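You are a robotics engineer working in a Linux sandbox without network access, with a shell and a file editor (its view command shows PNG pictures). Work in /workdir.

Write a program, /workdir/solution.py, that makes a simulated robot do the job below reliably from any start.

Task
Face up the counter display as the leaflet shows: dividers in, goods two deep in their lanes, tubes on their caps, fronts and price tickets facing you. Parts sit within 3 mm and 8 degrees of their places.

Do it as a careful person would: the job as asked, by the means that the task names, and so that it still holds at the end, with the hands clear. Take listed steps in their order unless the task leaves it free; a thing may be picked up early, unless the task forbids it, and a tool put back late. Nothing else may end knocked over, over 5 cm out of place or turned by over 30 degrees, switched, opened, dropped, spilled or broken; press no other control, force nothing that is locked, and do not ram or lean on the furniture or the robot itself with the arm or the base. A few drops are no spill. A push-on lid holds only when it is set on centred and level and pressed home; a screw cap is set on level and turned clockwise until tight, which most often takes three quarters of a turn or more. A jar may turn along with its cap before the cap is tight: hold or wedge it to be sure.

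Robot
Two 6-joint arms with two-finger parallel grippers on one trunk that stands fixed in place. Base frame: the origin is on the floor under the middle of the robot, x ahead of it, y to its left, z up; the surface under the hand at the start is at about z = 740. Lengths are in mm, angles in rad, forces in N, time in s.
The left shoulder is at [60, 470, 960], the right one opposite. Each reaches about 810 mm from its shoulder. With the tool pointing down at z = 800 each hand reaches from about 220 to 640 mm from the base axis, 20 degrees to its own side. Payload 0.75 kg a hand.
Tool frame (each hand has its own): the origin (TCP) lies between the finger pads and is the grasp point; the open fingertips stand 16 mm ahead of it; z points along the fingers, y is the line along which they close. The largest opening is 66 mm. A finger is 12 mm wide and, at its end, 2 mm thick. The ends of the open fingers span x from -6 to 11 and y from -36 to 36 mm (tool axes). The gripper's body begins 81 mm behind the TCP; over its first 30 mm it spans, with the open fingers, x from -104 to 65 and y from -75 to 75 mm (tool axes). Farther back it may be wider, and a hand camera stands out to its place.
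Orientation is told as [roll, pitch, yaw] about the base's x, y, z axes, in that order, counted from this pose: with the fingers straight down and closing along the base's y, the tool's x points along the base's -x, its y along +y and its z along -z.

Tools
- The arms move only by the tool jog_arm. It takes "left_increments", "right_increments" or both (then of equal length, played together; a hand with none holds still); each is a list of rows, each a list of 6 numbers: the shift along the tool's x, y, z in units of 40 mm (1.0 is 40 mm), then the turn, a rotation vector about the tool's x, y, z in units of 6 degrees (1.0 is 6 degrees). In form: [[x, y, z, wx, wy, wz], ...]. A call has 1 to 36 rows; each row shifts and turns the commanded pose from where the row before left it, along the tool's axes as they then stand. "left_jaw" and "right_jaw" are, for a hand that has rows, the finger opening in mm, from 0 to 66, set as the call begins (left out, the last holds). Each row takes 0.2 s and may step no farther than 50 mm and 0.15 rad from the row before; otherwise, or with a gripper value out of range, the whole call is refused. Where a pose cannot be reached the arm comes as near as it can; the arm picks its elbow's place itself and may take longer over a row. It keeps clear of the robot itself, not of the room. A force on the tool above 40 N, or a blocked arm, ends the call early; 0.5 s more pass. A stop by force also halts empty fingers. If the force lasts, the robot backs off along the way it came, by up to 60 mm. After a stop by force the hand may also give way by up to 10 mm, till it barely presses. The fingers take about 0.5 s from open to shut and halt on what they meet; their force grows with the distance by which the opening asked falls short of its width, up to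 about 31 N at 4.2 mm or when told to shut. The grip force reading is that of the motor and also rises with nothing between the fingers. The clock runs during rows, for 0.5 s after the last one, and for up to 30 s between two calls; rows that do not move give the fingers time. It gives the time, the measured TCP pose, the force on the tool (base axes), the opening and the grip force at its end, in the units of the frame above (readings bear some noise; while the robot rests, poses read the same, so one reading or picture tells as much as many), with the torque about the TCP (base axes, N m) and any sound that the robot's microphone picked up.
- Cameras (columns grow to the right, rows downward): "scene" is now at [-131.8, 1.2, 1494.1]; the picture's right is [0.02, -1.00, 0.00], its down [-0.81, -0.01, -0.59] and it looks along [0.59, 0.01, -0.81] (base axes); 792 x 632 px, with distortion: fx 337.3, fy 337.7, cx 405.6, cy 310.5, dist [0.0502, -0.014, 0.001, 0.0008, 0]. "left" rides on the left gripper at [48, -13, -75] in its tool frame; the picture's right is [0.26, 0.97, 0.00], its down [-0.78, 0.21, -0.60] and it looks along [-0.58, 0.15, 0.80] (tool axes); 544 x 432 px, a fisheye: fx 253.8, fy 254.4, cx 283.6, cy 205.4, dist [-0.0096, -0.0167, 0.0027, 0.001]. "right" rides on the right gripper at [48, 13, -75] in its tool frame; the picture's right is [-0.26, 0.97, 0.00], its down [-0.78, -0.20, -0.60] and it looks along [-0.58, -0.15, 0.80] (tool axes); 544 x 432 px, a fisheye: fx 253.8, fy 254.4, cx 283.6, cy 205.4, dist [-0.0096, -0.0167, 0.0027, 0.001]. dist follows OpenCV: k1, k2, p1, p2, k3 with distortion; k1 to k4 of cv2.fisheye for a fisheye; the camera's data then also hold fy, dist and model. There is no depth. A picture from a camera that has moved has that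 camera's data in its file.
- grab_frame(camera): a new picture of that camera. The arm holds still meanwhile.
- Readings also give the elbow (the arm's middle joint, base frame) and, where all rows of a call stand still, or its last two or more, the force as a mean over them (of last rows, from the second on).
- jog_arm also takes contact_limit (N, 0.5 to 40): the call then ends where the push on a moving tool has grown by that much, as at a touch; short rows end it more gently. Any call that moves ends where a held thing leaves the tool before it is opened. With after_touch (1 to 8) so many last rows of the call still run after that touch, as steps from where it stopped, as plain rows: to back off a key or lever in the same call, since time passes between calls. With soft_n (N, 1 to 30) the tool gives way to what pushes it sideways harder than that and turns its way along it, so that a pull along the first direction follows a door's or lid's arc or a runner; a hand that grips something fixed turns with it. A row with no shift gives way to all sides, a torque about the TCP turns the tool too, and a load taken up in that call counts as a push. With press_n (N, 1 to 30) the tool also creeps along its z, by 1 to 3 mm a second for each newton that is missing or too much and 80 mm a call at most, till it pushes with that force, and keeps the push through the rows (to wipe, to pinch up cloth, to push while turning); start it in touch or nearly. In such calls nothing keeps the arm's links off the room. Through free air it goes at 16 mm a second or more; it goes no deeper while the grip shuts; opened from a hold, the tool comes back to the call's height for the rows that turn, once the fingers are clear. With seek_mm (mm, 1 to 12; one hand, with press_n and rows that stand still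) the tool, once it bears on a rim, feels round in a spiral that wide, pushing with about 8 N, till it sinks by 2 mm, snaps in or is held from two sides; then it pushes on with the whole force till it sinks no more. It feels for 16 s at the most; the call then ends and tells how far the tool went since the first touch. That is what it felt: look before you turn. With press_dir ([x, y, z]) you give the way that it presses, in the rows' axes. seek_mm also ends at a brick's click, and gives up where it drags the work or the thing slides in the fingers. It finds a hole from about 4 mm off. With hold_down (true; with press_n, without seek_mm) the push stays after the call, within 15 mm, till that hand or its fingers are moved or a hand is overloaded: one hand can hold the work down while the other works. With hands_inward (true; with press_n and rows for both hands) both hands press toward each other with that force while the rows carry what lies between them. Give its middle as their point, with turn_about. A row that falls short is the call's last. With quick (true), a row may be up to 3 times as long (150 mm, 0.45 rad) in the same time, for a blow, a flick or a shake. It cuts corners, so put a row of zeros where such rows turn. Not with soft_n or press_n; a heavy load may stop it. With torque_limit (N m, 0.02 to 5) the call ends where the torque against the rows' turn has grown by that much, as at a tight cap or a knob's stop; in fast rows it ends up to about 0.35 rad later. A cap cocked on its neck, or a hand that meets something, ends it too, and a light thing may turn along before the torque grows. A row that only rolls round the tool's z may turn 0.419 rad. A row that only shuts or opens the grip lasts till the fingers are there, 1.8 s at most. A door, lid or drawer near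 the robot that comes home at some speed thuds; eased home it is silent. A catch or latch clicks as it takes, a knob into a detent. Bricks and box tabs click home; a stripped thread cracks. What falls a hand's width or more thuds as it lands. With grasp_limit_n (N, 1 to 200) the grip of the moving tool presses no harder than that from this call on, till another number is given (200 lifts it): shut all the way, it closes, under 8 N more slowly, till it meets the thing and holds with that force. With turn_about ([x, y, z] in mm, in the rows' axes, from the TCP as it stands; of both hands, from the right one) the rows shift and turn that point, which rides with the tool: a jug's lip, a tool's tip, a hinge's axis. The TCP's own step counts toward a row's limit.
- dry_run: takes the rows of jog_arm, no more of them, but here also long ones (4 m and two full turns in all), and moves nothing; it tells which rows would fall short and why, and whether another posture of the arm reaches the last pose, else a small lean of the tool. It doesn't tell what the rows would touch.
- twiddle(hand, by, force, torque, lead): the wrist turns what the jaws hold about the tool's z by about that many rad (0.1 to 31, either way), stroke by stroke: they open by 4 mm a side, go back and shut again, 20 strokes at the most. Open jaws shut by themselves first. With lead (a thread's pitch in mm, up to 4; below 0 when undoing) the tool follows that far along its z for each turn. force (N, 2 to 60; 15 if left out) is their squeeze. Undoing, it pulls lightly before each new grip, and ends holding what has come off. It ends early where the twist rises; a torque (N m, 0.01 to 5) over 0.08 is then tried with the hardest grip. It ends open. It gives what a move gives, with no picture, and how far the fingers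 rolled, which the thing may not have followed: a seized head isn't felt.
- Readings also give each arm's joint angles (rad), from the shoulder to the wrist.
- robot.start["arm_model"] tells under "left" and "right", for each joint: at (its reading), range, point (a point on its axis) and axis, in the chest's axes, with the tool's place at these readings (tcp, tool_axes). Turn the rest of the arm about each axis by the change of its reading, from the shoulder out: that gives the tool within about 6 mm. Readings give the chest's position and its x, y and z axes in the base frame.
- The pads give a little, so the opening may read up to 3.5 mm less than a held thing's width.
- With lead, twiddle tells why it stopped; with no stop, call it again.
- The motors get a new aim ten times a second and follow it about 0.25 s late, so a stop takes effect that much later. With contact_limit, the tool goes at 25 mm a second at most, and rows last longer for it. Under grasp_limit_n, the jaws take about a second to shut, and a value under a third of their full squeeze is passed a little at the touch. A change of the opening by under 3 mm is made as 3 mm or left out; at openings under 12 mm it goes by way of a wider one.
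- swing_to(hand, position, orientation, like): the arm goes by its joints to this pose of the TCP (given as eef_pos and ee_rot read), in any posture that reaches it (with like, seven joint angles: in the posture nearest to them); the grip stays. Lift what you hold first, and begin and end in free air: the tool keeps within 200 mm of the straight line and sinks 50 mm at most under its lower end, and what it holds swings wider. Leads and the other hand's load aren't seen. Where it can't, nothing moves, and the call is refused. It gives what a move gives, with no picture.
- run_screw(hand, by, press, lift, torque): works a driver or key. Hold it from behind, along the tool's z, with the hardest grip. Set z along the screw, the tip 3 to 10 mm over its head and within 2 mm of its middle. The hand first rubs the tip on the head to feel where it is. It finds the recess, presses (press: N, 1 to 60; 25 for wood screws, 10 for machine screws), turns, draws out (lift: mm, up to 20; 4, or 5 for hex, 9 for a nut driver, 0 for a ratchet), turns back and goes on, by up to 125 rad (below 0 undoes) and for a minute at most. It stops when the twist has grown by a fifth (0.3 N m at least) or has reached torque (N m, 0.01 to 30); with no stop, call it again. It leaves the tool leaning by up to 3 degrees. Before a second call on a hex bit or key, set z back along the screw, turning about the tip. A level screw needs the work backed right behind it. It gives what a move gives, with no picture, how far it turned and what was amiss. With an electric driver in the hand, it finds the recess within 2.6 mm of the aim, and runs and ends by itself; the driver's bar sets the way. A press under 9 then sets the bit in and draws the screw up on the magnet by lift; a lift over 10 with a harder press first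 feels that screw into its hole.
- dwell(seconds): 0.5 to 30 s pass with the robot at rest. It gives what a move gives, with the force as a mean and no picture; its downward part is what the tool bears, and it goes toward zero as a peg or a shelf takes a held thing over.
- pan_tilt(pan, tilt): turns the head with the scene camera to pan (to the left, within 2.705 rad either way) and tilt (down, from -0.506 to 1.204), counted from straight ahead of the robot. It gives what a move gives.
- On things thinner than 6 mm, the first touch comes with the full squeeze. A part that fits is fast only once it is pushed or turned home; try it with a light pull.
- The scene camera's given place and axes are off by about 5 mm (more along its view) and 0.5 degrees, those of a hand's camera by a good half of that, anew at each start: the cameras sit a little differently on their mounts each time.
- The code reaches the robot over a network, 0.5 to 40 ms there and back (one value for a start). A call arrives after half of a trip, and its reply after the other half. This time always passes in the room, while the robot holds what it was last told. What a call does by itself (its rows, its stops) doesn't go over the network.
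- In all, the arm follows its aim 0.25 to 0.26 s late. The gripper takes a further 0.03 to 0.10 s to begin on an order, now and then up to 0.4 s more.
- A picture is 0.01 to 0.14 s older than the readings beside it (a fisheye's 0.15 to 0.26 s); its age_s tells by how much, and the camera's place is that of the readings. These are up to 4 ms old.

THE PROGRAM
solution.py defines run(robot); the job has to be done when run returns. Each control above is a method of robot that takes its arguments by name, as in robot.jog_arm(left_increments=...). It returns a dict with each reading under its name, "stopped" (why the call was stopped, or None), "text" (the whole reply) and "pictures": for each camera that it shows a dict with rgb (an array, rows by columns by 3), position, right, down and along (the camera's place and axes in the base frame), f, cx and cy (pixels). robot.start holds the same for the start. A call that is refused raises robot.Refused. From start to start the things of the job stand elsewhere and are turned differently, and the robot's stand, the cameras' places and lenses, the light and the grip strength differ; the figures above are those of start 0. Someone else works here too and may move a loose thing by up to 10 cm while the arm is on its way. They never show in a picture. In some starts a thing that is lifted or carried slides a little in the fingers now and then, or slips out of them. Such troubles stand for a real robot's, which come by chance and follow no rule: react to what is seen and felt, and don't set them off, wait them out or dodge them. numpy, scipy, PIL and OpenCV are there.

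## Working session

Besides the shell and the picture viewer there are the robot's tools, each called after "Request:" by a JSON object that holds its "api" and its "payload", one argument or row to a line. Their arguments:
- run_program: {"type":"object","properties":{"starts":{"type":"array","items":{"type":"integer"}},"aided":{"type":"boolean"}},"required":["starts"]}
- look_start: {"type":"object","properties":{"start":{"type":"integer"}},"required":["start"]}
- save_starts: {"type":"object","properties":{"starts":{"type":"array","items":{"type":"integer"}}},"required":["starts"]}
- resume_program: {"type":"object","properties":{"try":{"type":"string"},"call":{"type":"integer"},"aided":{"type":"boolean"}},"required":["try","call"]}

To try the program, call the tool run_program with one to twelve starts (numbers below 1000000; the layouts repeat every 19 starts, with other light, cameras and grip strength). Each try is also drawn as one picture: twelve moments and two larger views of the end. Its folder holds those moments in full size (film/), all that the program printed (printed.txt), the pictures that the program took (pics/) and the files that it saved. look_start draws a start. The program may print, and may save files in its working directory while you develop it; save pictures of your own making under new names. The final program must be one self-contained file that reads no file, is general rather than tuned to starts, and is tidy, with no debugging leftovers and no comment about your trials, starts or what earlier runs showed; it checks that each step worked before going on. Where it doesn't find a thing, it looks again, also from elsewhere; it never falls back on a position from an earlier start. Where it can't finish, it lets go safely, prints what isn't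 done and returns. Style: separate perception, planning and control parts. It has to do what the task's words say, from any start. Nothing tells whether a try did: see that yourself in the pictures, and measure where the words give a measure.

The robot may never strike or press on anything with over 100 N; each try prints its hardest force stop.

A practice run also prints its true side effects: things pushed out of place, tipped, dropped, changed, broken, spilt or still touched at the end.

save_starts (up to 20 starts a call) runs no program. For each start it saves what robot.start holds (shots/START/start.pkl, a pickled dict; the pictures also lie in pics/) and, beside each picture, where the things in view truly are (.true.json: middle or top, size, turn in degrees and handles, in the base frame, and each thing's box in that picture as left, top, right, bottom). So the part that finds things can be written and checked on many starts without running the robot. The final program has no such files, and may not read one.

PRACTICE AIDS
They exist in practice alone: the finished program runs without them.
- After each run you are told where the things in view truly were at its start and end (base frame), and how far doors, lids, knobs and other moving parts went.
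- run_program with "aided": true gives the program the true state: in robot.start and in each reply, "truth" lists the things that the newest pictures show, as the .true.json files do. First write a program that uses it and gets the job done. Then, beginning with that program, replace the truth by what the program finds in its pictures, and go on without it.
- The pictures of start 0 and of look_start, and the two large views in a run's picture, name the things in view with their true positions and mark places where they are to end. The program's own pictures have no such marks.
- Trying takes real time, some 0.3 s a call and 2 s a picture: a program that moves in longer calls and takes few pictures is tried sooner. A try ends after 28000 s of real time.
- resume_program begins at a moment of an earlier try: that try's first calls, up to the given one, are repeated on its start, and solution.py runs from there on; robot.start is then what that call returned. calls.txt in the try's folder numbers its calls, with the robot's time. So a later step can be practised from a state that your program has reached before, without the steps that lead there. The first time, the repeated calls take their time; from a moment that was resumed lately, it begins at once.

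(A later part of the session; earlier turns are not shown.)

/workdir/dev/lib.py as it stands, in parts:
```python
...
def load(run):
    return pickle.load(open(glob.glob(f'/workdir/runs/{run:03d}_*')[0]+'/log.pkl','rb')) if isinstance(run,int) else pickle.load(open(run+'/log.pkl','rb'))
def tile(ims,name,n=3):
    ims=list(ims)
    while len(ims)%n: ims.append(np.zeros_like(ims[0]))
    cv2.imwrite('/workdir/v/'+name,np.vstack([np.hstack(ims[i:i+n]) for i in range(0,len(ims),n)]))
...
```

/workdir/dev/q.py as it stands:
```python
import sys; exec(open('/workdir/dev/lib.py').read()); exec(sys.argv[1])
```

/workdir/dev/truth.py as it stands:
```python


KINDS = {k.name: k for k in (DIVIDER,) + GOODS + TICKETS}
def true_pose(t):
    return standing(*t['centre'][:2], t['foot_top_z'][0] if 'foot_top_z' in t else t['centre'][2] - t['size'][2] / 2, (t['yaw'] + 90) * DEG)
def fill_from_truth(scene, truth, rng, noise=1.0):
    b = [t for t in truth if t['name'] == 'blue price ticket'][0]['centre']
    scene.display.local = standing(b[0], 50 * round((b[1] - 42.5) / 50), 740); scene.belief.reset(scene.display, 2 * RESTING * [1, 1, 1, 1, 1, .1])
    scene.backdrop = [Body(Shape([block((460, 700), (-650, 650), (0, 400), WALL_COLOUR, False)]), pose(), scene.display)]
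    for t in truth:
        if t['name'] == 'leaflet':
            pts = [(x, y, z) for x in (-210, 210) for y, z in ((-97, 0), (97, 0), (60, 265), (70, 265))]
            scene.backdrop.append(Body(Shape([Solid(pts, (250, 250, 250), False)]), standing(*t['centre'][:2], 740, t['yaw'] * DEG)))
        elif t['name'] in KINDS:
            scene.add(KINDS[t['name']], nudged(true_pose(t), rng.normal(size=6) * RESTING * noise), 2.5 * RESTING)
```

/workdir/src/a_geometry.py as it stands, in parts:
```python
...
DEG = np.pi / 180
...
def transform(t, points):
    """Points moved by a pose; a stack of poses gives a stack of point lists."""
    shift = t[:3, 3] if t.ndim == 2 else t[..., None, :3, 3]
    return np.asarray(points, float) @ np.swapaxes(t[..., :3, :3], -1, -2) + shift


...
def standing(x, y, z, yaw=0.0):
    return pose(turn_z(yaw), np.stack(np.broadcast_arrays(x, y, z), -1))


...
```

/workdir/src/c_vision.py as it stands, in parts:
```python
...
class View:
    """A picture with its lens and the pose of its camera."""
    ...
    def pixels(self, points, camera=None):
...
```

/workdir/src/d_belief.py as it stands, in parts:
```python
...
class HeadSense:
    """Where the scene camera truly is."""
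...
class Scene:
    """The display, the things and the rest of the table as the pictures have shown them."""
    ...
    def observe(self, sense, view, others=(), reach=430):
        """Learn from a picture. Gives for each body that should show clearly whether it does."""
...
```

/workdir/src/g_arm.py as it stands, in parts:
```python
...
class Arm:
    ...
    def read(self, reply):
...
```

Request:
{"api": "run_program", "payload": {
  "starts": [0,1,2,3,4,5,6,7,8,9],
  "aided": true
}}

```text
start 0: the program ran to its end; ended at 42 s after 23 calls; force stops 0; side effects: none; picture: runs/014_start0/film.png
truly, at the start (base frame, mm): lane divider middle [340.0, 142.0, 767.0], turned -6.0 degrees; lane divider middle [328.0, -76.0, 767.0], turned 135.0 degrees; lane divider middle [402.0, -354.0, 767.0], turned -23.0 degrees; orange tube middle [466.0, 238.0, 835.0], turned 28.0 degrees; orange tube middle [606.0, -459.0, 835.0], turned -111.0 degrees; orange price ticket middle [408.0, -178.0, 770.0], turned -90.0 degrees; navy tube middle [506.0, -303.0, 840.0], turned -92.0 degrees; navy tube middle [384.0, 434.0, 840.0], turned -134.0 degrees; blue price ticket middle [408.0, -8.0, 770.0], turned -90.0 degrees; white tube middle [346.0, 316.0, 825.0], turned -166.0 degrees; white tube middle [499.0, -456.0, 825.0], turned 97.0 degrees; white price ticket middle [408.0, 77.0, 770.0], turned -90.0 degrees; green serum box middle [591.0, -327.0, 807.0], turned -168.0 degrees; green serum box middle [612.0, 288.0, 807.0], turned 22.0 degrees; green price ticket middle [408.0, -93.0, 770.0], turned -90.0 degrees
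truly, at the end (base frame, mm): lane divider middle [340.0, 142.0, 767.0], turned -6.0 degrees; lane divider middle [328.0, -76.0, 767.0], turned 135.0 degrees; lane divider middle [402.0, -354.0, 767.0], turned -23.0 degrees; orange tube middle [466.0, 238.0, 835.0], turned 28.0 degrees; orange tube middle [606.0, -459.0, 835.0], turned -111.0 degrees; orange price ticket middle [408.0, -178.0, 770.0], turned -90.0 degrees; navy tube middle [506.0, -303.0, 840.0], turned -92.0 degrees; navy tube middle [384.0, 434.0, 840.0], turned -134.0 degrees; blue price ticket middle [408.0, -8.0, 770.0], turned -90.0 degrees; white tube middle [346.0, 316.0, 825.0], turned -166.0 degrees; white tube middle [499.0, -456.0, 825.0], turned 97.0 degrees; white price ticket middle [408.0, 77.0, 770.0], turned -90.0 degrees; green serum box middle [591.0, -327.0, 807.0], turned -168.0 degrees; green serum box middle [612.0, 288.0, 807.0], turned 22.0 degrees; green price ticket middle [408.0, -93.0, 770.0], turned -90.0 degrees
15 things
calls 23

start 1: the program ran to its end; ended at 42 s after 23 calls; force stops 0; side effects: none; picture: runs/014_start1/film.png
truly, at the start (base frame, mm): lane divider middle [330.0, 83.0, 767.0], turned 26.0 degrees; lane divider middle [450.0, -35.0, 767.0], turned 174.0 degrees; lane divider middle [346.0, -231.0, 767.0], turned 100.0 degrees; orange tube middle [614.0, 401.0, 835.0], turned 157.0 degrees; orange tube middle [713.0, -161.0, 835.0], turned 104.0 degrees; orange price ticket middle [408.0, -127.0, 770.0], turned -90.0 degrees; navy tube middle [520.0, -287.0, 840.0], turned -144.0 degrees; navy tube middle [447.0, 462.0, 840.0], turned 155.0 degrees; blue price ticket middle [408.0, 43.0, 770.0], turned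 -90.0 degrees; white tube middle [432.0, 263.0, 825.0], turned -160.0 degrees; white tube middle [337.0, -67.0, 825.0], turned -136.0 degrees; white price ticket middle [408.0, 128.0, 770.0], turned -90.0 degrees; green serum box middle [681.0, -467.0, 807.0], turned 57.0 degrees; green serum box middle [350.0, 395.0, 807.0], turned 176.0 degrees; green price ticket middle [408.0, -42.0, 770.0], turned -90.0 degrees
truly, at the end (base frame, mm): lane divider middle [330.0, 83.0, 767.0], turned 26.0 degrees; lane divider middle [450.0, -35.0, 767.0], turned 174.0 degrees; lane divider middle [346.0, -231.0, 767.0], turned 100.0 degrees; orange tube middle [614.0, 401.0, 835.0], turned 157.0 degrees; orange tube middle [713.0, -161.0, 835.0], turned 104.0 degrees; orange price ticket middle [408.0, -127.0, 770.0], turned -90.0 degrees; navy tube middle [520.0, -287.0, 840.0], turned -144.0 degrees; navy tube middle [447.0, 462.0, 840.0], turned 155.0 degrees; blue price ticket middle [408.0, 43.0, 770.0], turned -90.0 degrees; white tube middle [432.0, 263.0, 825.0], turned -160.0 degrees; white tube middle [337.0, -67.0, 825.0], turned -136.0 degrees; white price ticket middle [408.0, 128.0, 770.0], turned -90.0 degrees; green serum box middle [681.0, -467.0, 807.0], turned 57.0 degrees; green serum box middle [350.0, 395.0, 807.0], turned 176.0 degrees; green price ticket middle [408.0, -42.0, 770.0], turned -90.0 degrees
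15 things
calls 23

start 2: the program ran to its end; ended at 42 s after 23 calls; force stops 0; side effects: none; picture: runs/014_start2/film.png
truly, at the start (base frame, mm): lane divider middle [436.0, 228.0, 767.0], turned -149.0 degrees; lane divider middle [401.0, -83.0, 767.0], turned -160.0 degrees; lane divider middle [307.0, -414.0, 767.0], turned 69.0 degrees; orange tube middle [488.0, 102.0, 835.0], turned -68.0 degrees; orange tube middle [423.0, -591.0, 835.0], turned 34.0 degrees; orange price ticket middle [358.0, -277.0, 770.0], turned -90.0 degrees; navy tube middle [586.0, -344.0, 840.0], turned -131.0 degrees; navy tube middle [311.0, 129.0, 840.0], turned -23.0 degrees; blue price ticket middle [358.0, -107.0, 770.0], turned -90.0 degrees; white tube middle [413.0, 346.0, 825.0], turned 69.0 degrees; white tube middle [551.0, -432.0, 825.0], turned -8.0 degrees; white price ticket middle [358.0, -22.0, 770.0], turned -90.0 degrees; green serum box middle [465.0, -403.0, 807.0], turned -104.0 degrees; green serum box middle [671.0, 195.0, 807.0], turned -48.0 degrees; green price ticket middle [358.0, -192.0, 770.0], turned -90.0 degrees
truly, at the end (base frame, mm): lane divider middle [436.0, 228.0, 767.0], turned -149.0 degrees; lane divider middle [401.0, -83.0, 767.0], turned -160.0 degrees; lane divider middle [307.0, -414.0, 767.0], turned 69.0 degrees; orange tube middle [488.0, 102.0, 835.0], turned -68.0 degrees; orange tube middle [423.0, -591.0, 835.0], turned 34.0 degrees; orange price ticket middle [358.0, -277.0, 770.0], turned -90.0 degrees; navy tube middle [586.0, -344.0, 840.0], turned -131.0 degrees; navy tube middle [311.0, 129.0, 840.0], turned -23.0 degrees; blue price ticket middle [358.0, -107.0, 770.0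], turned -90.0 degrees; white tube middle [413.0, 346.0, 825.0], turned 69.0 degrees; white tube middle [551.0, -432.0, 825.0], turned -8.0 degrees; white price ticket middle [358.0, -22.0, 770.0], turned -90.0 degrees; green serum box middle [465.0, -403.0, 807.0], turned -104.0 degrees; green serum box middle [671.0, 195.0, 807.0], turned -48.0 degrees; green price ticket middle [358.0, -192.0, 770.0], turned -90.0 degrees; leaflet middle [791.0, -167.0, 873.0], turned -77.0 degrees
15 things
calls 23

start 3: the program ran to its end; ended at 41 s after 23 calls; force stops 0; side effects: none; picture: runs/014_start3/film.png
truly, at the start (base frame, mm): lane divider middle [300.0, 331.0, 767.0], turned 133.0 degrees; lane divider middle [398.0, 132.0, 767.0], turned 0.0 degrees; lane divider middle [327.0, -159.0, 767.0], turned 15.0 degrees; orange tube middle [289.0, 432.0, 835.0], turned -45.0 degrees; orange tube middle [661.0, -116.0, 835.0], turned 108.0 degrees; orange price ticket middle [358.0, -27.0, 770.0], turned -90.0 degrees; navy tube middle [546.0, -304.0, 840.0], turned 123.0 degrees; navy tube middle [402.0, 321.0, 840.0], turned -87.0 degrees; blue price ticket middle [358.0, 143.0, 770.0], turned -90.0 degrees; white tube middle [637.0, 301.0, 825.0], turned 97.0 degrees; white tube middle [366.0, -420.0, 825.0], turned -25.0 degrees; white price ticket middle [358.0, 228.0, 770.0], turned -90.0 degrees; green serum box middle [426.0, -256.0, 807.0], turned -117.0 degrees; green serum box middle [451.0, 503.0, 807.0], turned -103.0 degrees; green price ticket middle [358.0, 58.0, 770.0], turned -90.0 degrees
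truly, at the end (base frame, mm): lane divider middle [300.0, 331.0, 767.0], turned 133.0 degrees; lane divider middle [398.0, 132.0, 767.0], turned 0.0 degrees; lane divider middle [327.0, -159.0, 767.0], turned 15.0 degrees; orange tube middle [289.0, 432.0, 835.0], turned -45.0 degrees; orange tube middle [661.0, -116.0, 835.0], turned 108.0 degrees; orange price ticket middle [358.0, -27.0, 770.0], turned -90.0 degrees; navy tube middle [546.0, -304.0, 840.0], turned 123.0 degrees; navy tube middle [402.0, 321.0, 840.0], turned -87.0 degrees; blue price ticket middle [358.0, 143.0, 770.0], turned -90.0 degrees; white tube middle [637.0, 301.0, 825.0], turned 97.0 degrees; white tube middle [366.0, -420.0, 825.0], turned -25.0 degrees; white price ticket middle [358.0, 228.0, 770.0], turned -90.0 degrees; green serum box middle [426.0, -256.0, 807.0], turned -117.0 degrees; green serum box middle [451.0, 503.0, 807.0], turned -103.0 degrees; green price ticket middle [358.0, 58.0, 770.0], turned -90.0 degrees; sealed poster pins carton middle [880.0, -285.0, 875.0], turned -88.0 degrees
15 things
calls 23

start 4: the program ran to its end; ended at 40 s after 23 calls; force stops 0; side effects: none; picture: runs/014_start4/film.png
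truly, at the start (base frame, mm): lane divider middle [276.0, 94.0, 767.0], turned 12.0 degrees; lane divider middle [403.0, 158.0, 767.0], turned -19.0 degrees; lane divider middle [306.0, -191.0, 767.0], turned -63.0 degrees; orange tube middle [405.0, 484.0, 835.0], turned -67.0 degrees; orange tube middle [473.0, -146.0, 835.0], turned 2.0 degrees; orange price ticket middle [358.0, -28.0, 770.0], turned -90.0 degrees; navy tube middle [593.0, -164.0, 840.0], turned -84.0 degrees; navy tube middle [402.0, 346.0, 840.0], turned 76.0 degrees; blue price ticket middle [358.0, 142.0, 770.0], turned -90.0 degrees; white tube middle [549.0, 372.0, 825.0], turned -27.0 degrees; white tube middle [625.0, 0.0, 825.0], turned 143.0 degrees; white price ticket middle [358.0, 227.0, 770.0], turned -90.0 degrees; green serum box middle [378.0, -295.0, 807.0], turned -90.0 degrees; green serum box middle [390.0, 609.0, 807.0], turned 43.0 degrees; green price ticket middle [358.0, 57.0, 770.0], turned -90.0 degrees
truly, at the end (base frame, mm): lane divider middle [276.0, 94.0, 767.0], turned 12.0 degrees; lane divider middle [403.0, 158.0, 767.0], turned -19.0 degrees; lane divider middle [306.0, -191.0, 767.0], turned -63.0 degrees; orange tube middle [405.0, 484.0, 835.0], turned -67.0 degrees; orange tube middle [473.0, -146.0, 835.0], turned 2.0 degrees; orange price ticket middle [358.0, -28.0, 770.0], turned -90.0 degrees; navy tube middle [593.0, -164.0, 840.0], turned -84.0 degrees; navy tube middle [402.0, 346.0, 840.0], turned 76.0 degrees; blue price ticket middle [358.0, 142.0, 770.0], turned -90.0 degrees; white tube middle [549.0, 372.0, 825.0], turned -27.0 degrees; white tube middle [625.0, 0.0, 825.0], turned 143.0 degrees; white price ticket middle [358.0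, 227.0, 770.0], turned -90.0 degrees; green serum box middle [378.0, -295.0, 807.0], turned -90.0 degrees; green serum box middle [390.0, 609.0, 807.0], turned 43.0 degrees; green price ticket middle [358.0, 57.0, 770.0], turned -90.0 degrees; sealed poster pins carton middle [880.0, -285.0, 875.0], turned -88.0 degrees
15 things
calls 23

start 5: the program ran to its end; ended at 43 s after 23 calls; force stops 0; side effects: none; picture: runs/014_start5/film.png
truly, at the start (base frame, mm): lane divider middle [351.0, 35.0, 767.0], turned -171.0 degrees; lane divider middle [344.0, -185.0, 767.0], turned -136.0 degrees; lane divider middle [368.0, -503.0, 767.0], turned 27.0 degrees; orange tube middle [413.0, 144.0, 835.0], turned 36.0 degrees; orange tube middle [687.0, -306.0, 835.0], turned -177.0 degrees; orange price ticket middle [408.0, -278.0, 770.0], turned -90.0 degrees; navy tube middle [643.0, -427.0, 840.0], turned 64.0 degrees; navy tube middle [491.0, 245.0, 840.0], turned 29.0 degrees; blue price ticket middle [408.0, -108.0, 770.0], turned -90.0 degrees; white tube middle [633.0, 128.0, 825.0], turned 42.0 degrees; white tube middle [524.0, -562.0, 825.0], turned 122.0 degrees; white price ticket middle [408.0, -23.0, 770.0], turned -90.0 degrees; green serum box middle [473.0, -438.0, 807.0], turned 119.0 degrees; green serum box middle [506.0, 337.0, 807.0], turned -129.0 degrees; green price ticket middle [408.0, -193.0, 770.0], turned -90.0 degrees
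truly, at the end (base frame, mm): lane divider middle [351.0, 35.0, 767.0], turned -171.0 degrees; lane divider middle [344.0, -185.0, 767.0], turned -136.0 degrees; lane divider middle [368.0, -503.0, 767.0], turned 27.0 degrees; orange tube middle [413.0, 144.0, 835.0], turned 36.0 degrees; orange tube middle [687.0, -306.0, 835.0], turned -177.0 degrees; orange price ticket middle [408.0, -278.0, 770.0], turned -90.0 degrees; navy tube middle [643.0, -427.0, 840.0], turned 64.0 degrees; navy tube middle [491.0, 245.0, 840.0], turned 29.0 degrees; blue price ticket middle [408.0, -108.0, 770.0], turned -90.0 degrees; white tube middle [633.0, 128.0, 825.0], turned 42.0 degrees; white tube middle [524.0, -562.0, 825.0], turned 122.0 degrees; white price ticket middle [408.0, -23.0, 770.0], turned -90.0 degrees; green serum box middle [473.0, -438.0, 807.0], turned 119.0 degrees; green serum box middle [506.0, 337.0, 807.0], turned -129.0 degrees; green price ticket middle [408.0, -193.0, 770.0], turned -90.0 degrees; leaflet middle [841.0, -121.0, 873.0], turned -89.0 degrees
15 things
calls 23

start 6: the program ran to its end; ended at 42 s after 23 calls; force stops 0; side effects: none; picture: runs/014_start6/film.png
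truly, at the start (base frame, mm): lane divider middle [340.0, 151.0, 767.0], turned 156.0 degrees; lane divider middle [339.0, 11.0, 767.0], turned -50.0 degrees; lane divider middle [356.0, -108.0, 767.0], turned 33.0 degrees; orange tube middle [496.0, 178.0, 835.0], turned -13.0 degrees; orange tube middle [545.0, -554.0, 835.0], turned -78.0 degrees; orange price ticket middle [408.0, -227.0, 770.0], turned -90.0 degrees; navy tube middle [451.0, -125.0, 840.0], turned -86.0 degrees; navy tube middle [594.0, 315.0, 840.0], turned -92.0 degrees; blue price ticket middle [408.0, -57.0, 770.0], turned -90.0 degrees; white tube middle [526.0, 418.0, 825.0], turned -71.0 degrees; white tube middle [513.0, -420.0, 825.0], turned 95.0 degrees; white price ticket middle [408.0, 28.0, 770.0], turned -90.0 degrees; green serum box middle [391.0, -380.0, 807.0], turned -100.0 degrees; green serum box middle [360.0, 333.0, 807.0], turned -74.0 degrees; green price ticket middle [408.0, -142.0, 770.0], turned -90.0 degrees
truly, at the end (base frame, mm): lane divider middle [340.0, 151.0, 767.0], turned 156.0 degrees; lane divider middle [339.0, 11.0, 767.0], turned -50.0 degrees; lane divider middle [356.0, -108.0, 767.0], turned 33.0 degrees; orange tube middle [496.0, 178.0, 835.0], turned -13.0 degrees; orange tube middle [545.0, -554.0, 835.0], turned -78.0 degrees; orange price ticket middle [408.0, -227.0, 770.0], turned -90.0 degrees; navy tube middle [451.0, -125.0, 840.0], turned -86.0 degrees; navy tube middle [594.0, 315.0, 840.0], turned -92.0 degrees; blue price ticket middle [408.0, -57.0, 770.0], turned -90.0 degrees; white tube middle [526.0, 418.0, 825.0], turned -71.0 degrees; white tube middle [513.0, -420.0, 825.0], turned 95.0 degrees; white price ticket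 middle [408.0, 28.0, 770.0], turned -90.0 degrees; green serum box middle [391.0, -380.0, 807.0], turned -100.0 degrees; green serum box middle [360.0, 333.0, 807.0], turned -74.0 degrees; green price ticket middle [408.0, -142.0, 770.0], turned -90.0 degrees; sealed poster pins carton middle [930.0, -485.0, 875.0], turned -88.0 degrees
15 things
calls 23

start 7: the program ran to its end; ended at 44 s after 23 calls; force stops 0; side effects: none; picture: runs/014_start7/film.png
truly, at the start (base frame, mm): lane divider middle [407.0, -48.0, 767.0], turned -170.0 degrees; lane divider middle [305.0, -153.0, 767.0], turned -1.0 degrees; lane divider middle [308.0, -427.0, 767.0], turned 4.0 degrees; orange tube middle [420.0, 177.0, 835.0], turned -123.0 degrees; orange tube middle [667.0, -560.0, 835.0], turned 36.0 degrees; orange price ticket middle [358.0, -428.0, 770.0], turned -90.0 degrees; navy tube middle [618.0, -336.0, 840.0], turned 8.0 degrees; navy tube middle [574.0, 149.0, 840.0], turned -134.0 degrees; blue price ticket middle [358.0, -258.0, 770.0], turned -90.0 degrees; white tube middle [316.0, -34.0, 825.0], turned 61.0 degrees; white tube middle [447.0, -568.0, 825.0], turned -34.0 degrees; white price ticket middle [358.0, -173.0, 770.0], turned -90.0 degrees; green serum box middle [669.0, -418.0, 807.0], turned 80.0 degrees; green serum box middle [604.0, -5.0, 807.0], turned -122.0 degrees; green price ticket middle [358.0, -343.0, 770.0], turned -90.0 degrees
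truly, at the end (base frame, mm): lane divider middle [407.0, -48.0, 767.0], turned -170.0 degrees; lane divider middle [305.0, -153.0, 767.0], turned -1.0 degrees; lane divider middle [308.0, -427.0, 767.0], turned 4.0 degrees; orange tube middle [420.0, 177.0, 835.0], turned -123.0 degrees; orange tube middle [667.0, -560.0, 835.0], turned 36.0 degrees; orange price ticket middle [358.0, -428.0, 770.0], turned -90.0 degrees; navy tube middle [618.0, -336.0, 840.0], turned 8.0 degrees; navy tube middle [574.0, 149.0, 840.0], turned -134.0 degrees; blue price ticket middle [358.0, -258.0, 770.0], turned -90.0 degrees; white tube middle [316.0, -34.0, 825.0], turned 61.0 degrees; white tube middle [447.0, -568.0, 825.0], turned -34.0 degrees; white price ticket middle [358.0, -173.0, 770.0], turned -90.0 degrees; green serum box middle [669.0, -418.0, 807.0], turned 80.0 degrees; green serum box middle [604.0, -5.0, 807.0], turned -122.0 degrees; green price ticket middle [358.0, -343.0, 770.0], turned -90.0 degrees; leaflet middle [842.0, -336.0, 873.0], turned -90.0 degrees
15 things
calls 23

start 8: the program ran to its end; ended at 42 s after 23 calls; force stops 0; side effects: none; picture: runs/014_start8/film.png
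truly, at the start (base frame, mm): lane divider middle [491.0, 211.0, 767.0], turned -21.0 degrees; lane divider middle [355.0, -346.0, 767.0], turned -169.0 degrees; lane divider middle [455.0, -134.0, 767.0], turned -174.0 degrees; orange tube middle [406.0, 313.0, 835.0], turned -131.0 degrees; orange tube middle [503.0, -378.0, 835.0], turned -86.0 degrees; orange price ticket middle [408.0, -178.0, 770.0], turned -90.0 degrees; navy tube middle [677.0, -203.0, 840.0], turned 24.0 degrees; navy tube middle [674.0, 74.0, 840.0], turned 151.0 degrees; blue price ticket middle [408.0, -8.0, 770.0], turned -90.0 degrees; white tube middle [672.0, 183.0, 825.0], turned -115.0 degrees; white tube middle [664.0, -316.0, 825.0], turned -5.0 degrees; white price ticket middle [408.0, 77.0, 770.0], turned -90.0 degrees; green serum box middle [417.0, -475.0, 807.0], turned -4.0 degrees; green serum box middle [573.0, 290.0, 807.0], turned 152.0 degrees; green price ticket middle [408.0, -93.0, 770.0], turned -90.0 degrees
truly, at the end (base frame, mm): lane divider middle [491.0, 211.0, 767.0], turned -21.0 degrees; lane divider middle [355.0, -346.0, 767.0], turned -169.0 degrees; lane divider middle [455.0, -134.0, 767.0], turned -174.0 degrees; orange tube middle [406.0, 313.0, 835.0], turned -131.0 degrees; orange tube middle [503.0, -378.0, 835.0], turned -86.0 degrees; orange price ticket middle [408.0, -178.0, 770.0], turned -90.0 degrees; navy tube middle [677.0, -203.0, 840.0], turned 24.0 degrees; navy tube middle [674.0, 74.0, 840.0], turned 151.0 degrees; blue price ticket middle [408.0, -8.0, 770.0], turned -90.0 degrees; white tube middle [672.0, 183.0, 825.0], turned -115.0 degrees; white tube middle [664.0, -316.0, 825.0], turned -5.0 degrees; white price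 ticket middle [408.0, 77.0, 770.0], turned -90.0 degrees; green serum box middle [417.0, -475.0, 807.0], turned -4.0 degrees; green serum box middle [573.0, 290.0, 807.0], turned 152.0 degrees; green price ticket middle [408.0, -93.0, 770.0], turned -90.0 degrees; sealed poster pins carton middle [930.0, -435.0, 875.0], turned -88.0 degrees
15 things
calls 23

start 9: the program ran to its end; ended at 44 s after 24 calls; force stops 0; side effects: none; picture: runs/014_start9/film.png
truly, at the start (base frame, mm): lane divider middle [400.0, -101.0, 767.0], turned 165.0 degrees; lane divider middle [314.0, -121.0, 767.0], turned 158.0 degrees; lane divider middle [393.0, -337.0, 767.0], turned 118.0 degrees; orange tube middle [313.0, 355.0, 835.0], turned -140.0 degrees; orange tube middle [294.0, -305.0, 835.0], turned -82.0 degrees; orange price ticket middle [358.0, -228.0, 770.0], turned -90.0 degrees; navy tube middle [664.0, -250.0, 840.0], turned 16.0 degrees; navy tube middle [434.0, 315.0, 840.0], turned -137.0 degrees; blue price ticket middle [358.0, -58.0, 770.0], turned -90.0 degrees; white tube middle [533.0, 172.0, 825.0], turned 21.0 degrees; white tube middle [562.0, -376.0, 825.0], turned -27.0 degrees; white price ticket middle [358.0, 27.0, 770.0], turned -90.0 degrees; green serum box middle [409.0, -471.0, 807.0], turned -173.0 degrees; green serum box middle [294.0, 153.0, 807.0], turned -47.0 degrees; green price ticket middle [358.0, -143.0, 770.0], turned -90.0 degrees
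truly, at the end (base frame, mm): lane divider middle [400.0, -101.0, 767.0], turned 165.0 degrees; lane divider middle [314.0, -121.0, 767.0], turned 158.0 degrees; lane divider middle [393.0, -337.0, 767.0], turned 118.0 degrees; orange tube middle [313.0, 355.0, 835.0], turned -140.0 degrees; orange tube middle [294.0, -305.0, 835.0], turned -82.0 degrees; orange price ticket middle [358.0, -228.0, 770.0], turned -90.0 degrees; navy tube middle [664.0, -250.0, 840.0], turned 16.0 degrees; navy tube middle [434.0, 315.0, 840.0], turned -137.0 degrees; blue price ticket middle [358.0, -58.0, 770.0], turned -90.0 degrees; white tube middle [533.0, 172.0, 825.0], turned 21.0 degrees; white tube middle [562.0, -376.0, 825.0], turned -27.0 degrees; white price ticket middle [358.0, 27.0, 770.0], turned -90.0 degrees; green serum box middle [409.0, -471.0, 807.0], turned -173.0 degrees; green serum box middle [294.0, 153.0, 807.0], turned -47.0 degrees; green price ticket middle [358.0, -143.0, 770.0], turned -90.0 degrees; leaflet middle [848.0, -167.0, 873.0], turned -86.0 degrees
15 things
calls 24
```

```bash
ls -la --time-style=full-iso /workdir/runs
```

```text
total 96
drwxr-xr-x 24 agent agent 4096 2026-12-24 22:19:50.481543358 +0000 .
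drwxr-xr-x  9 agent agent 4096 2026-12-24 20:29:05.545225688 +0000 ..
drwxr-xr-x  3 agent agent 4096 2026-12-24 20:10:37.293172707 +0000 002_start11
drwxr-xr-x  4 agent agent 4096 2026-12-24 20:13:59.357182367 +0000 003_start7
drwxr-xr-x  4 agent agent 4096 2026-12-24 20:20:51.789202084 +0000 004_start18
drwxr-xr-x  4 agent agent 4096 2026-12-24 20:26:32.093218352 +0000 005_start0
drwxr-xr-x  4 agent agent 4096 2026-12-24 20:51:18.141289395 +0000 006_start2
drwxr-xr-x  4 agent agent 4096 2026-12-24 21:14:58.697357306 +0000 007_start2
drwxr-xr-x  4 agent agent 4096 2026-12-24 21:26:27.285390225 +0000 008_start2
drwxr-xr-x  4 agent agent 4096 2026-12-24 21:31:38.565405106 +0000 009_start2
drwxr-xr-x  4 agent agent 4096 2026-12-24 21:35:21.653415771 +0000 010_start2
drwxr-xr-x  4 agent agent 4096 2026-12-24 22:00:18.285487320 +0000 011_start2
drwxr-xr-x  4 agent agent 4096 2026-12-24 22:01:55.969491989 +0000 012_start2
drwxr-xr-x  4 agent agent 4096 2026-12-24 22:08:54.289511988 +0000 013_start2
drwxr-xr-x  4 agent agent 4096 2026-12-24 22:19:46.633543174 +0000 014_start0
drwxr-xr-x  4 agent agent 4096 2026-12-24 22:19:45.293543110 +0000 014_start1
drwxr-xr-x  4 agent agent 4096 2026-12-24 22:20:06.249544112 +0000 014_start2
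drwxr-xr-x  4 agent agent 4096 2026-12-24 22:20:08.769544232 +0000 014_start3
drwxr-xr-x  4 agent agent 4096 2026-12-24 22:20:06.657544131 +0000 014_start4
drwxr-xr-x  4 agent agent 4096 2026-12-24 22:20:24.489544984 +0000 014_start5
drwxr-xr-x  4 agent agent 4096 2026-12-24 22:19:46.177543152 +0000 014_start6
drwxr-xr-x  4 agent agent 4096 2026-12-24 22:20:10.161544299 +0000 014_start7
drwxr-xr-x  4 agent agent 4096 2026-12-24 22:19:47.845543232 +0000 014_start8
drwxr-xr-x  4 agent agent 4096 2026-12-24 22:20:24.429544981 +0000 014_start9
```

```bash
cd /workdir/dev && OMP_NUM_THREADS=1 python q.py "
L=load('/workdir/runs/014_start8'); P=[(e['kw']['camera'],e['reply']['pictures'][e['kw']['camera']]) for e in L['log'] if e['name']=='grab_frame']
ims=[cv2.resize(p['rgb'][60:420,110:680,::-1] if c=='scene' else p['rgb'][:,:,::-1],(544,432)) for c,p in P]; tile(ims,'a.png',3)
ims=[]
for s in range(10):
    L=load('/workdir/runs/014_start%d'%s); p=[e['reply']['pictures']['scene'] for e in L['log'] if e['name']=='grab_frame' and e['kw']['camera']=='scene'][0]; ims.append(p['rgb'][80:400,76:716,::-1])
tile(ims[:6],'b.png',2)
print([ (t['name'],t['centre'],t['size']) for t in L['log'][-1]['reply']['truth']][:3]); print(L['log'][-1]['reply']['truth'][0])
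"
```

```text
[('lane divider', [400.0, -101.0, 767.0], [16.0, 110.0, 55.0]), ('lane divider', [314.0, -121.0, 767.0], [16.0, 110.0, 55.0]), ('lane divider', [393.0, -337.0, 767.0], [16.0, 110.0, 55.0])]
{'name': 'lane divider', 'centre': [400.0, -101.0, 767.0], 'size': [16.0, 110.0, 55.0], 'yaw': 165.0, 'tilt': 0, 'foot_top_z': [740.0, 795.0]}
```

View /workdir/v/a.png

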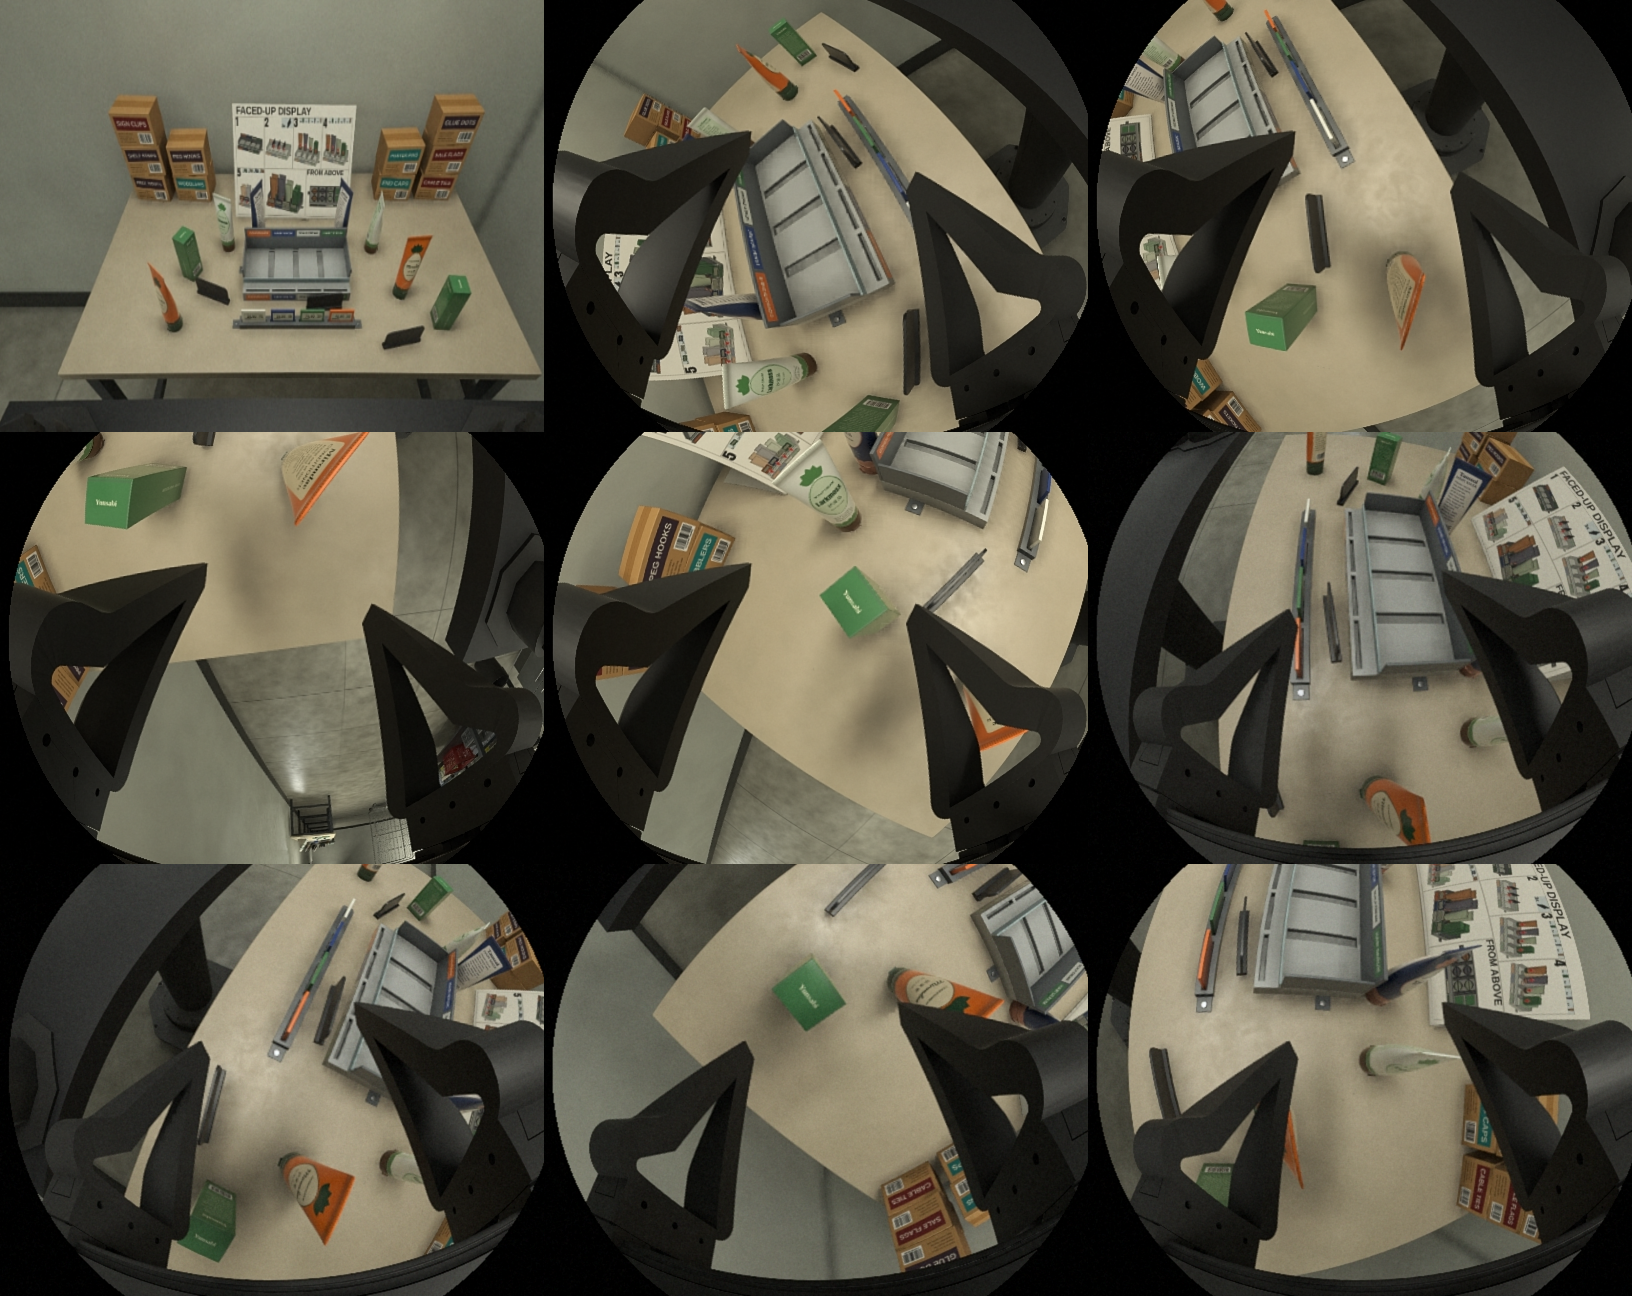

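View /workdir/v/b.png

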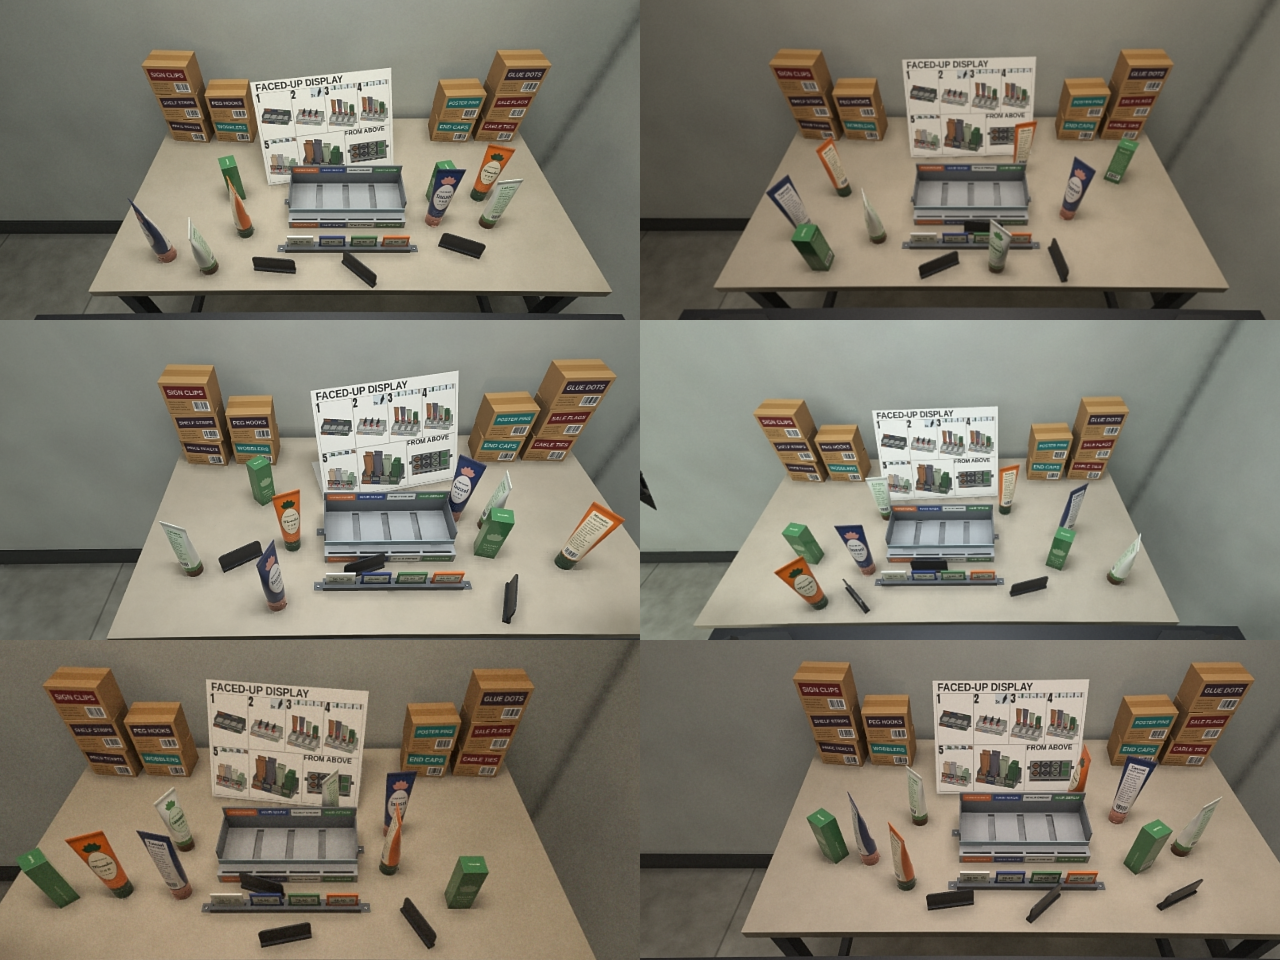

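```bash
cd /workdir/dev && cat > lf.py <<'EOF'
exec(open('lib.py').read())
from scipy.optimize import least_squares
def frames(s):
    L=load(glob.glob('/workdir/runs/01[45]_start%d'%s)[0]); return L,[(e['kw']['camera'],e['reply']) for e in L['log'] if e['name']=='grab_frame']
ims=[]
for s in (2,5,7,9):
    L,F=frames(s); lf=[t for c,r in F for t in r['truth'] if t['name']=='leaflet']; print(lf[0]); t=lf[0]
    v=View(F[0][1]['pictures']['scene']); sc=Scene(); fill_from_truth(sc,F[0][1]['truth'],np.random.default_rng(0),0); h=HeadSense(F[0][1]['pictures']['scene'],sc.belief)
    print(np.round(list(sc.observe(h,v,reach=3000).values()),2))
    T=standing(*t['centre'][:2],740,(t['yaw']+90)*DEG)
    im=cv2.resize(np.clip(v.rgb[:,:,::-1]*v.gain[::-1],0,255).astype(np.uint8),None,fx=3,fy=3,interpolation=cv2.INTER_CUBIC)
    P=transform(T,[(-97,-210,0),(-97,210,0),(40,210,265),(40,-210,265),(97,-210,265),(97,210,265)]); px=(v.pixels(P)+.5)*3-.5
    for p in px: cv2.circle(im,tuple(np.rint(p).astype(int)),3,(0,0,255),-1)
    c=px.mean(0).astype(int); ims.append(im[c[1]-200:c[1]+260,c[0]-330:c[0]+330])
tile(ims,'a.png',2)
EOF
OMP_NUM_THREADS=1 python lf.py
```

```text
{'name': 'leaflet', 'centre': [791.0, -167.0, 873.0], 'size': [420.0, 193.0, 265.0], 'yaw': -77.0, 'tilt': 0, 'foot_top_z': [740.0, 1005.0]}
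[0.89 0.94 0.76 0.86 0.97 0.94 0.85 0.96 0.94 0.92 0.86 0.84 0.78 0.97 0.99 0.98]
{'name': 'leaflet', 'centre': [841.0, -121.0, 873.0], 'size': [420.0, 193.0, 265.0], 'yaw': -89.0, 'tilt': 0, 'foot_top_z': [740.0, 1005.0]}
[0.9  0.97 0.72 0.84 0.92 0.85 0.85 0.89 0.78 0.89 0.9  0.84 0.65 0.91 0.92 0.82]
{'name': 'leaflet', 'centre': [842.0, -336.0, 873.0], 'size': [420.0, 193.0, 265.0], 'yaw': -90.0, 'tilt': 0, 'foot_top_z': [740.0, 1005.0]}
[0.92 0.85 0.95 0.72 0.9  0.9  0.78 0.89 0.88 0.87 0.8  0.81 0.79 0.99 0.96]
{'name': 'leaflet', 'centre': [848.0, -167.0, 873.0], 'size': [420.0, 193.0, 265.0], 'yaw': -86.0, 'tilt': 0, 'foot_top_z': [740.0, 1005.0]}
[0.91 0.72 0.87 0.89 0.68 0.9  0.84 0.9  0.82 0.71 0.81 0.82 0.6  0.97 0.9  0.85]
```

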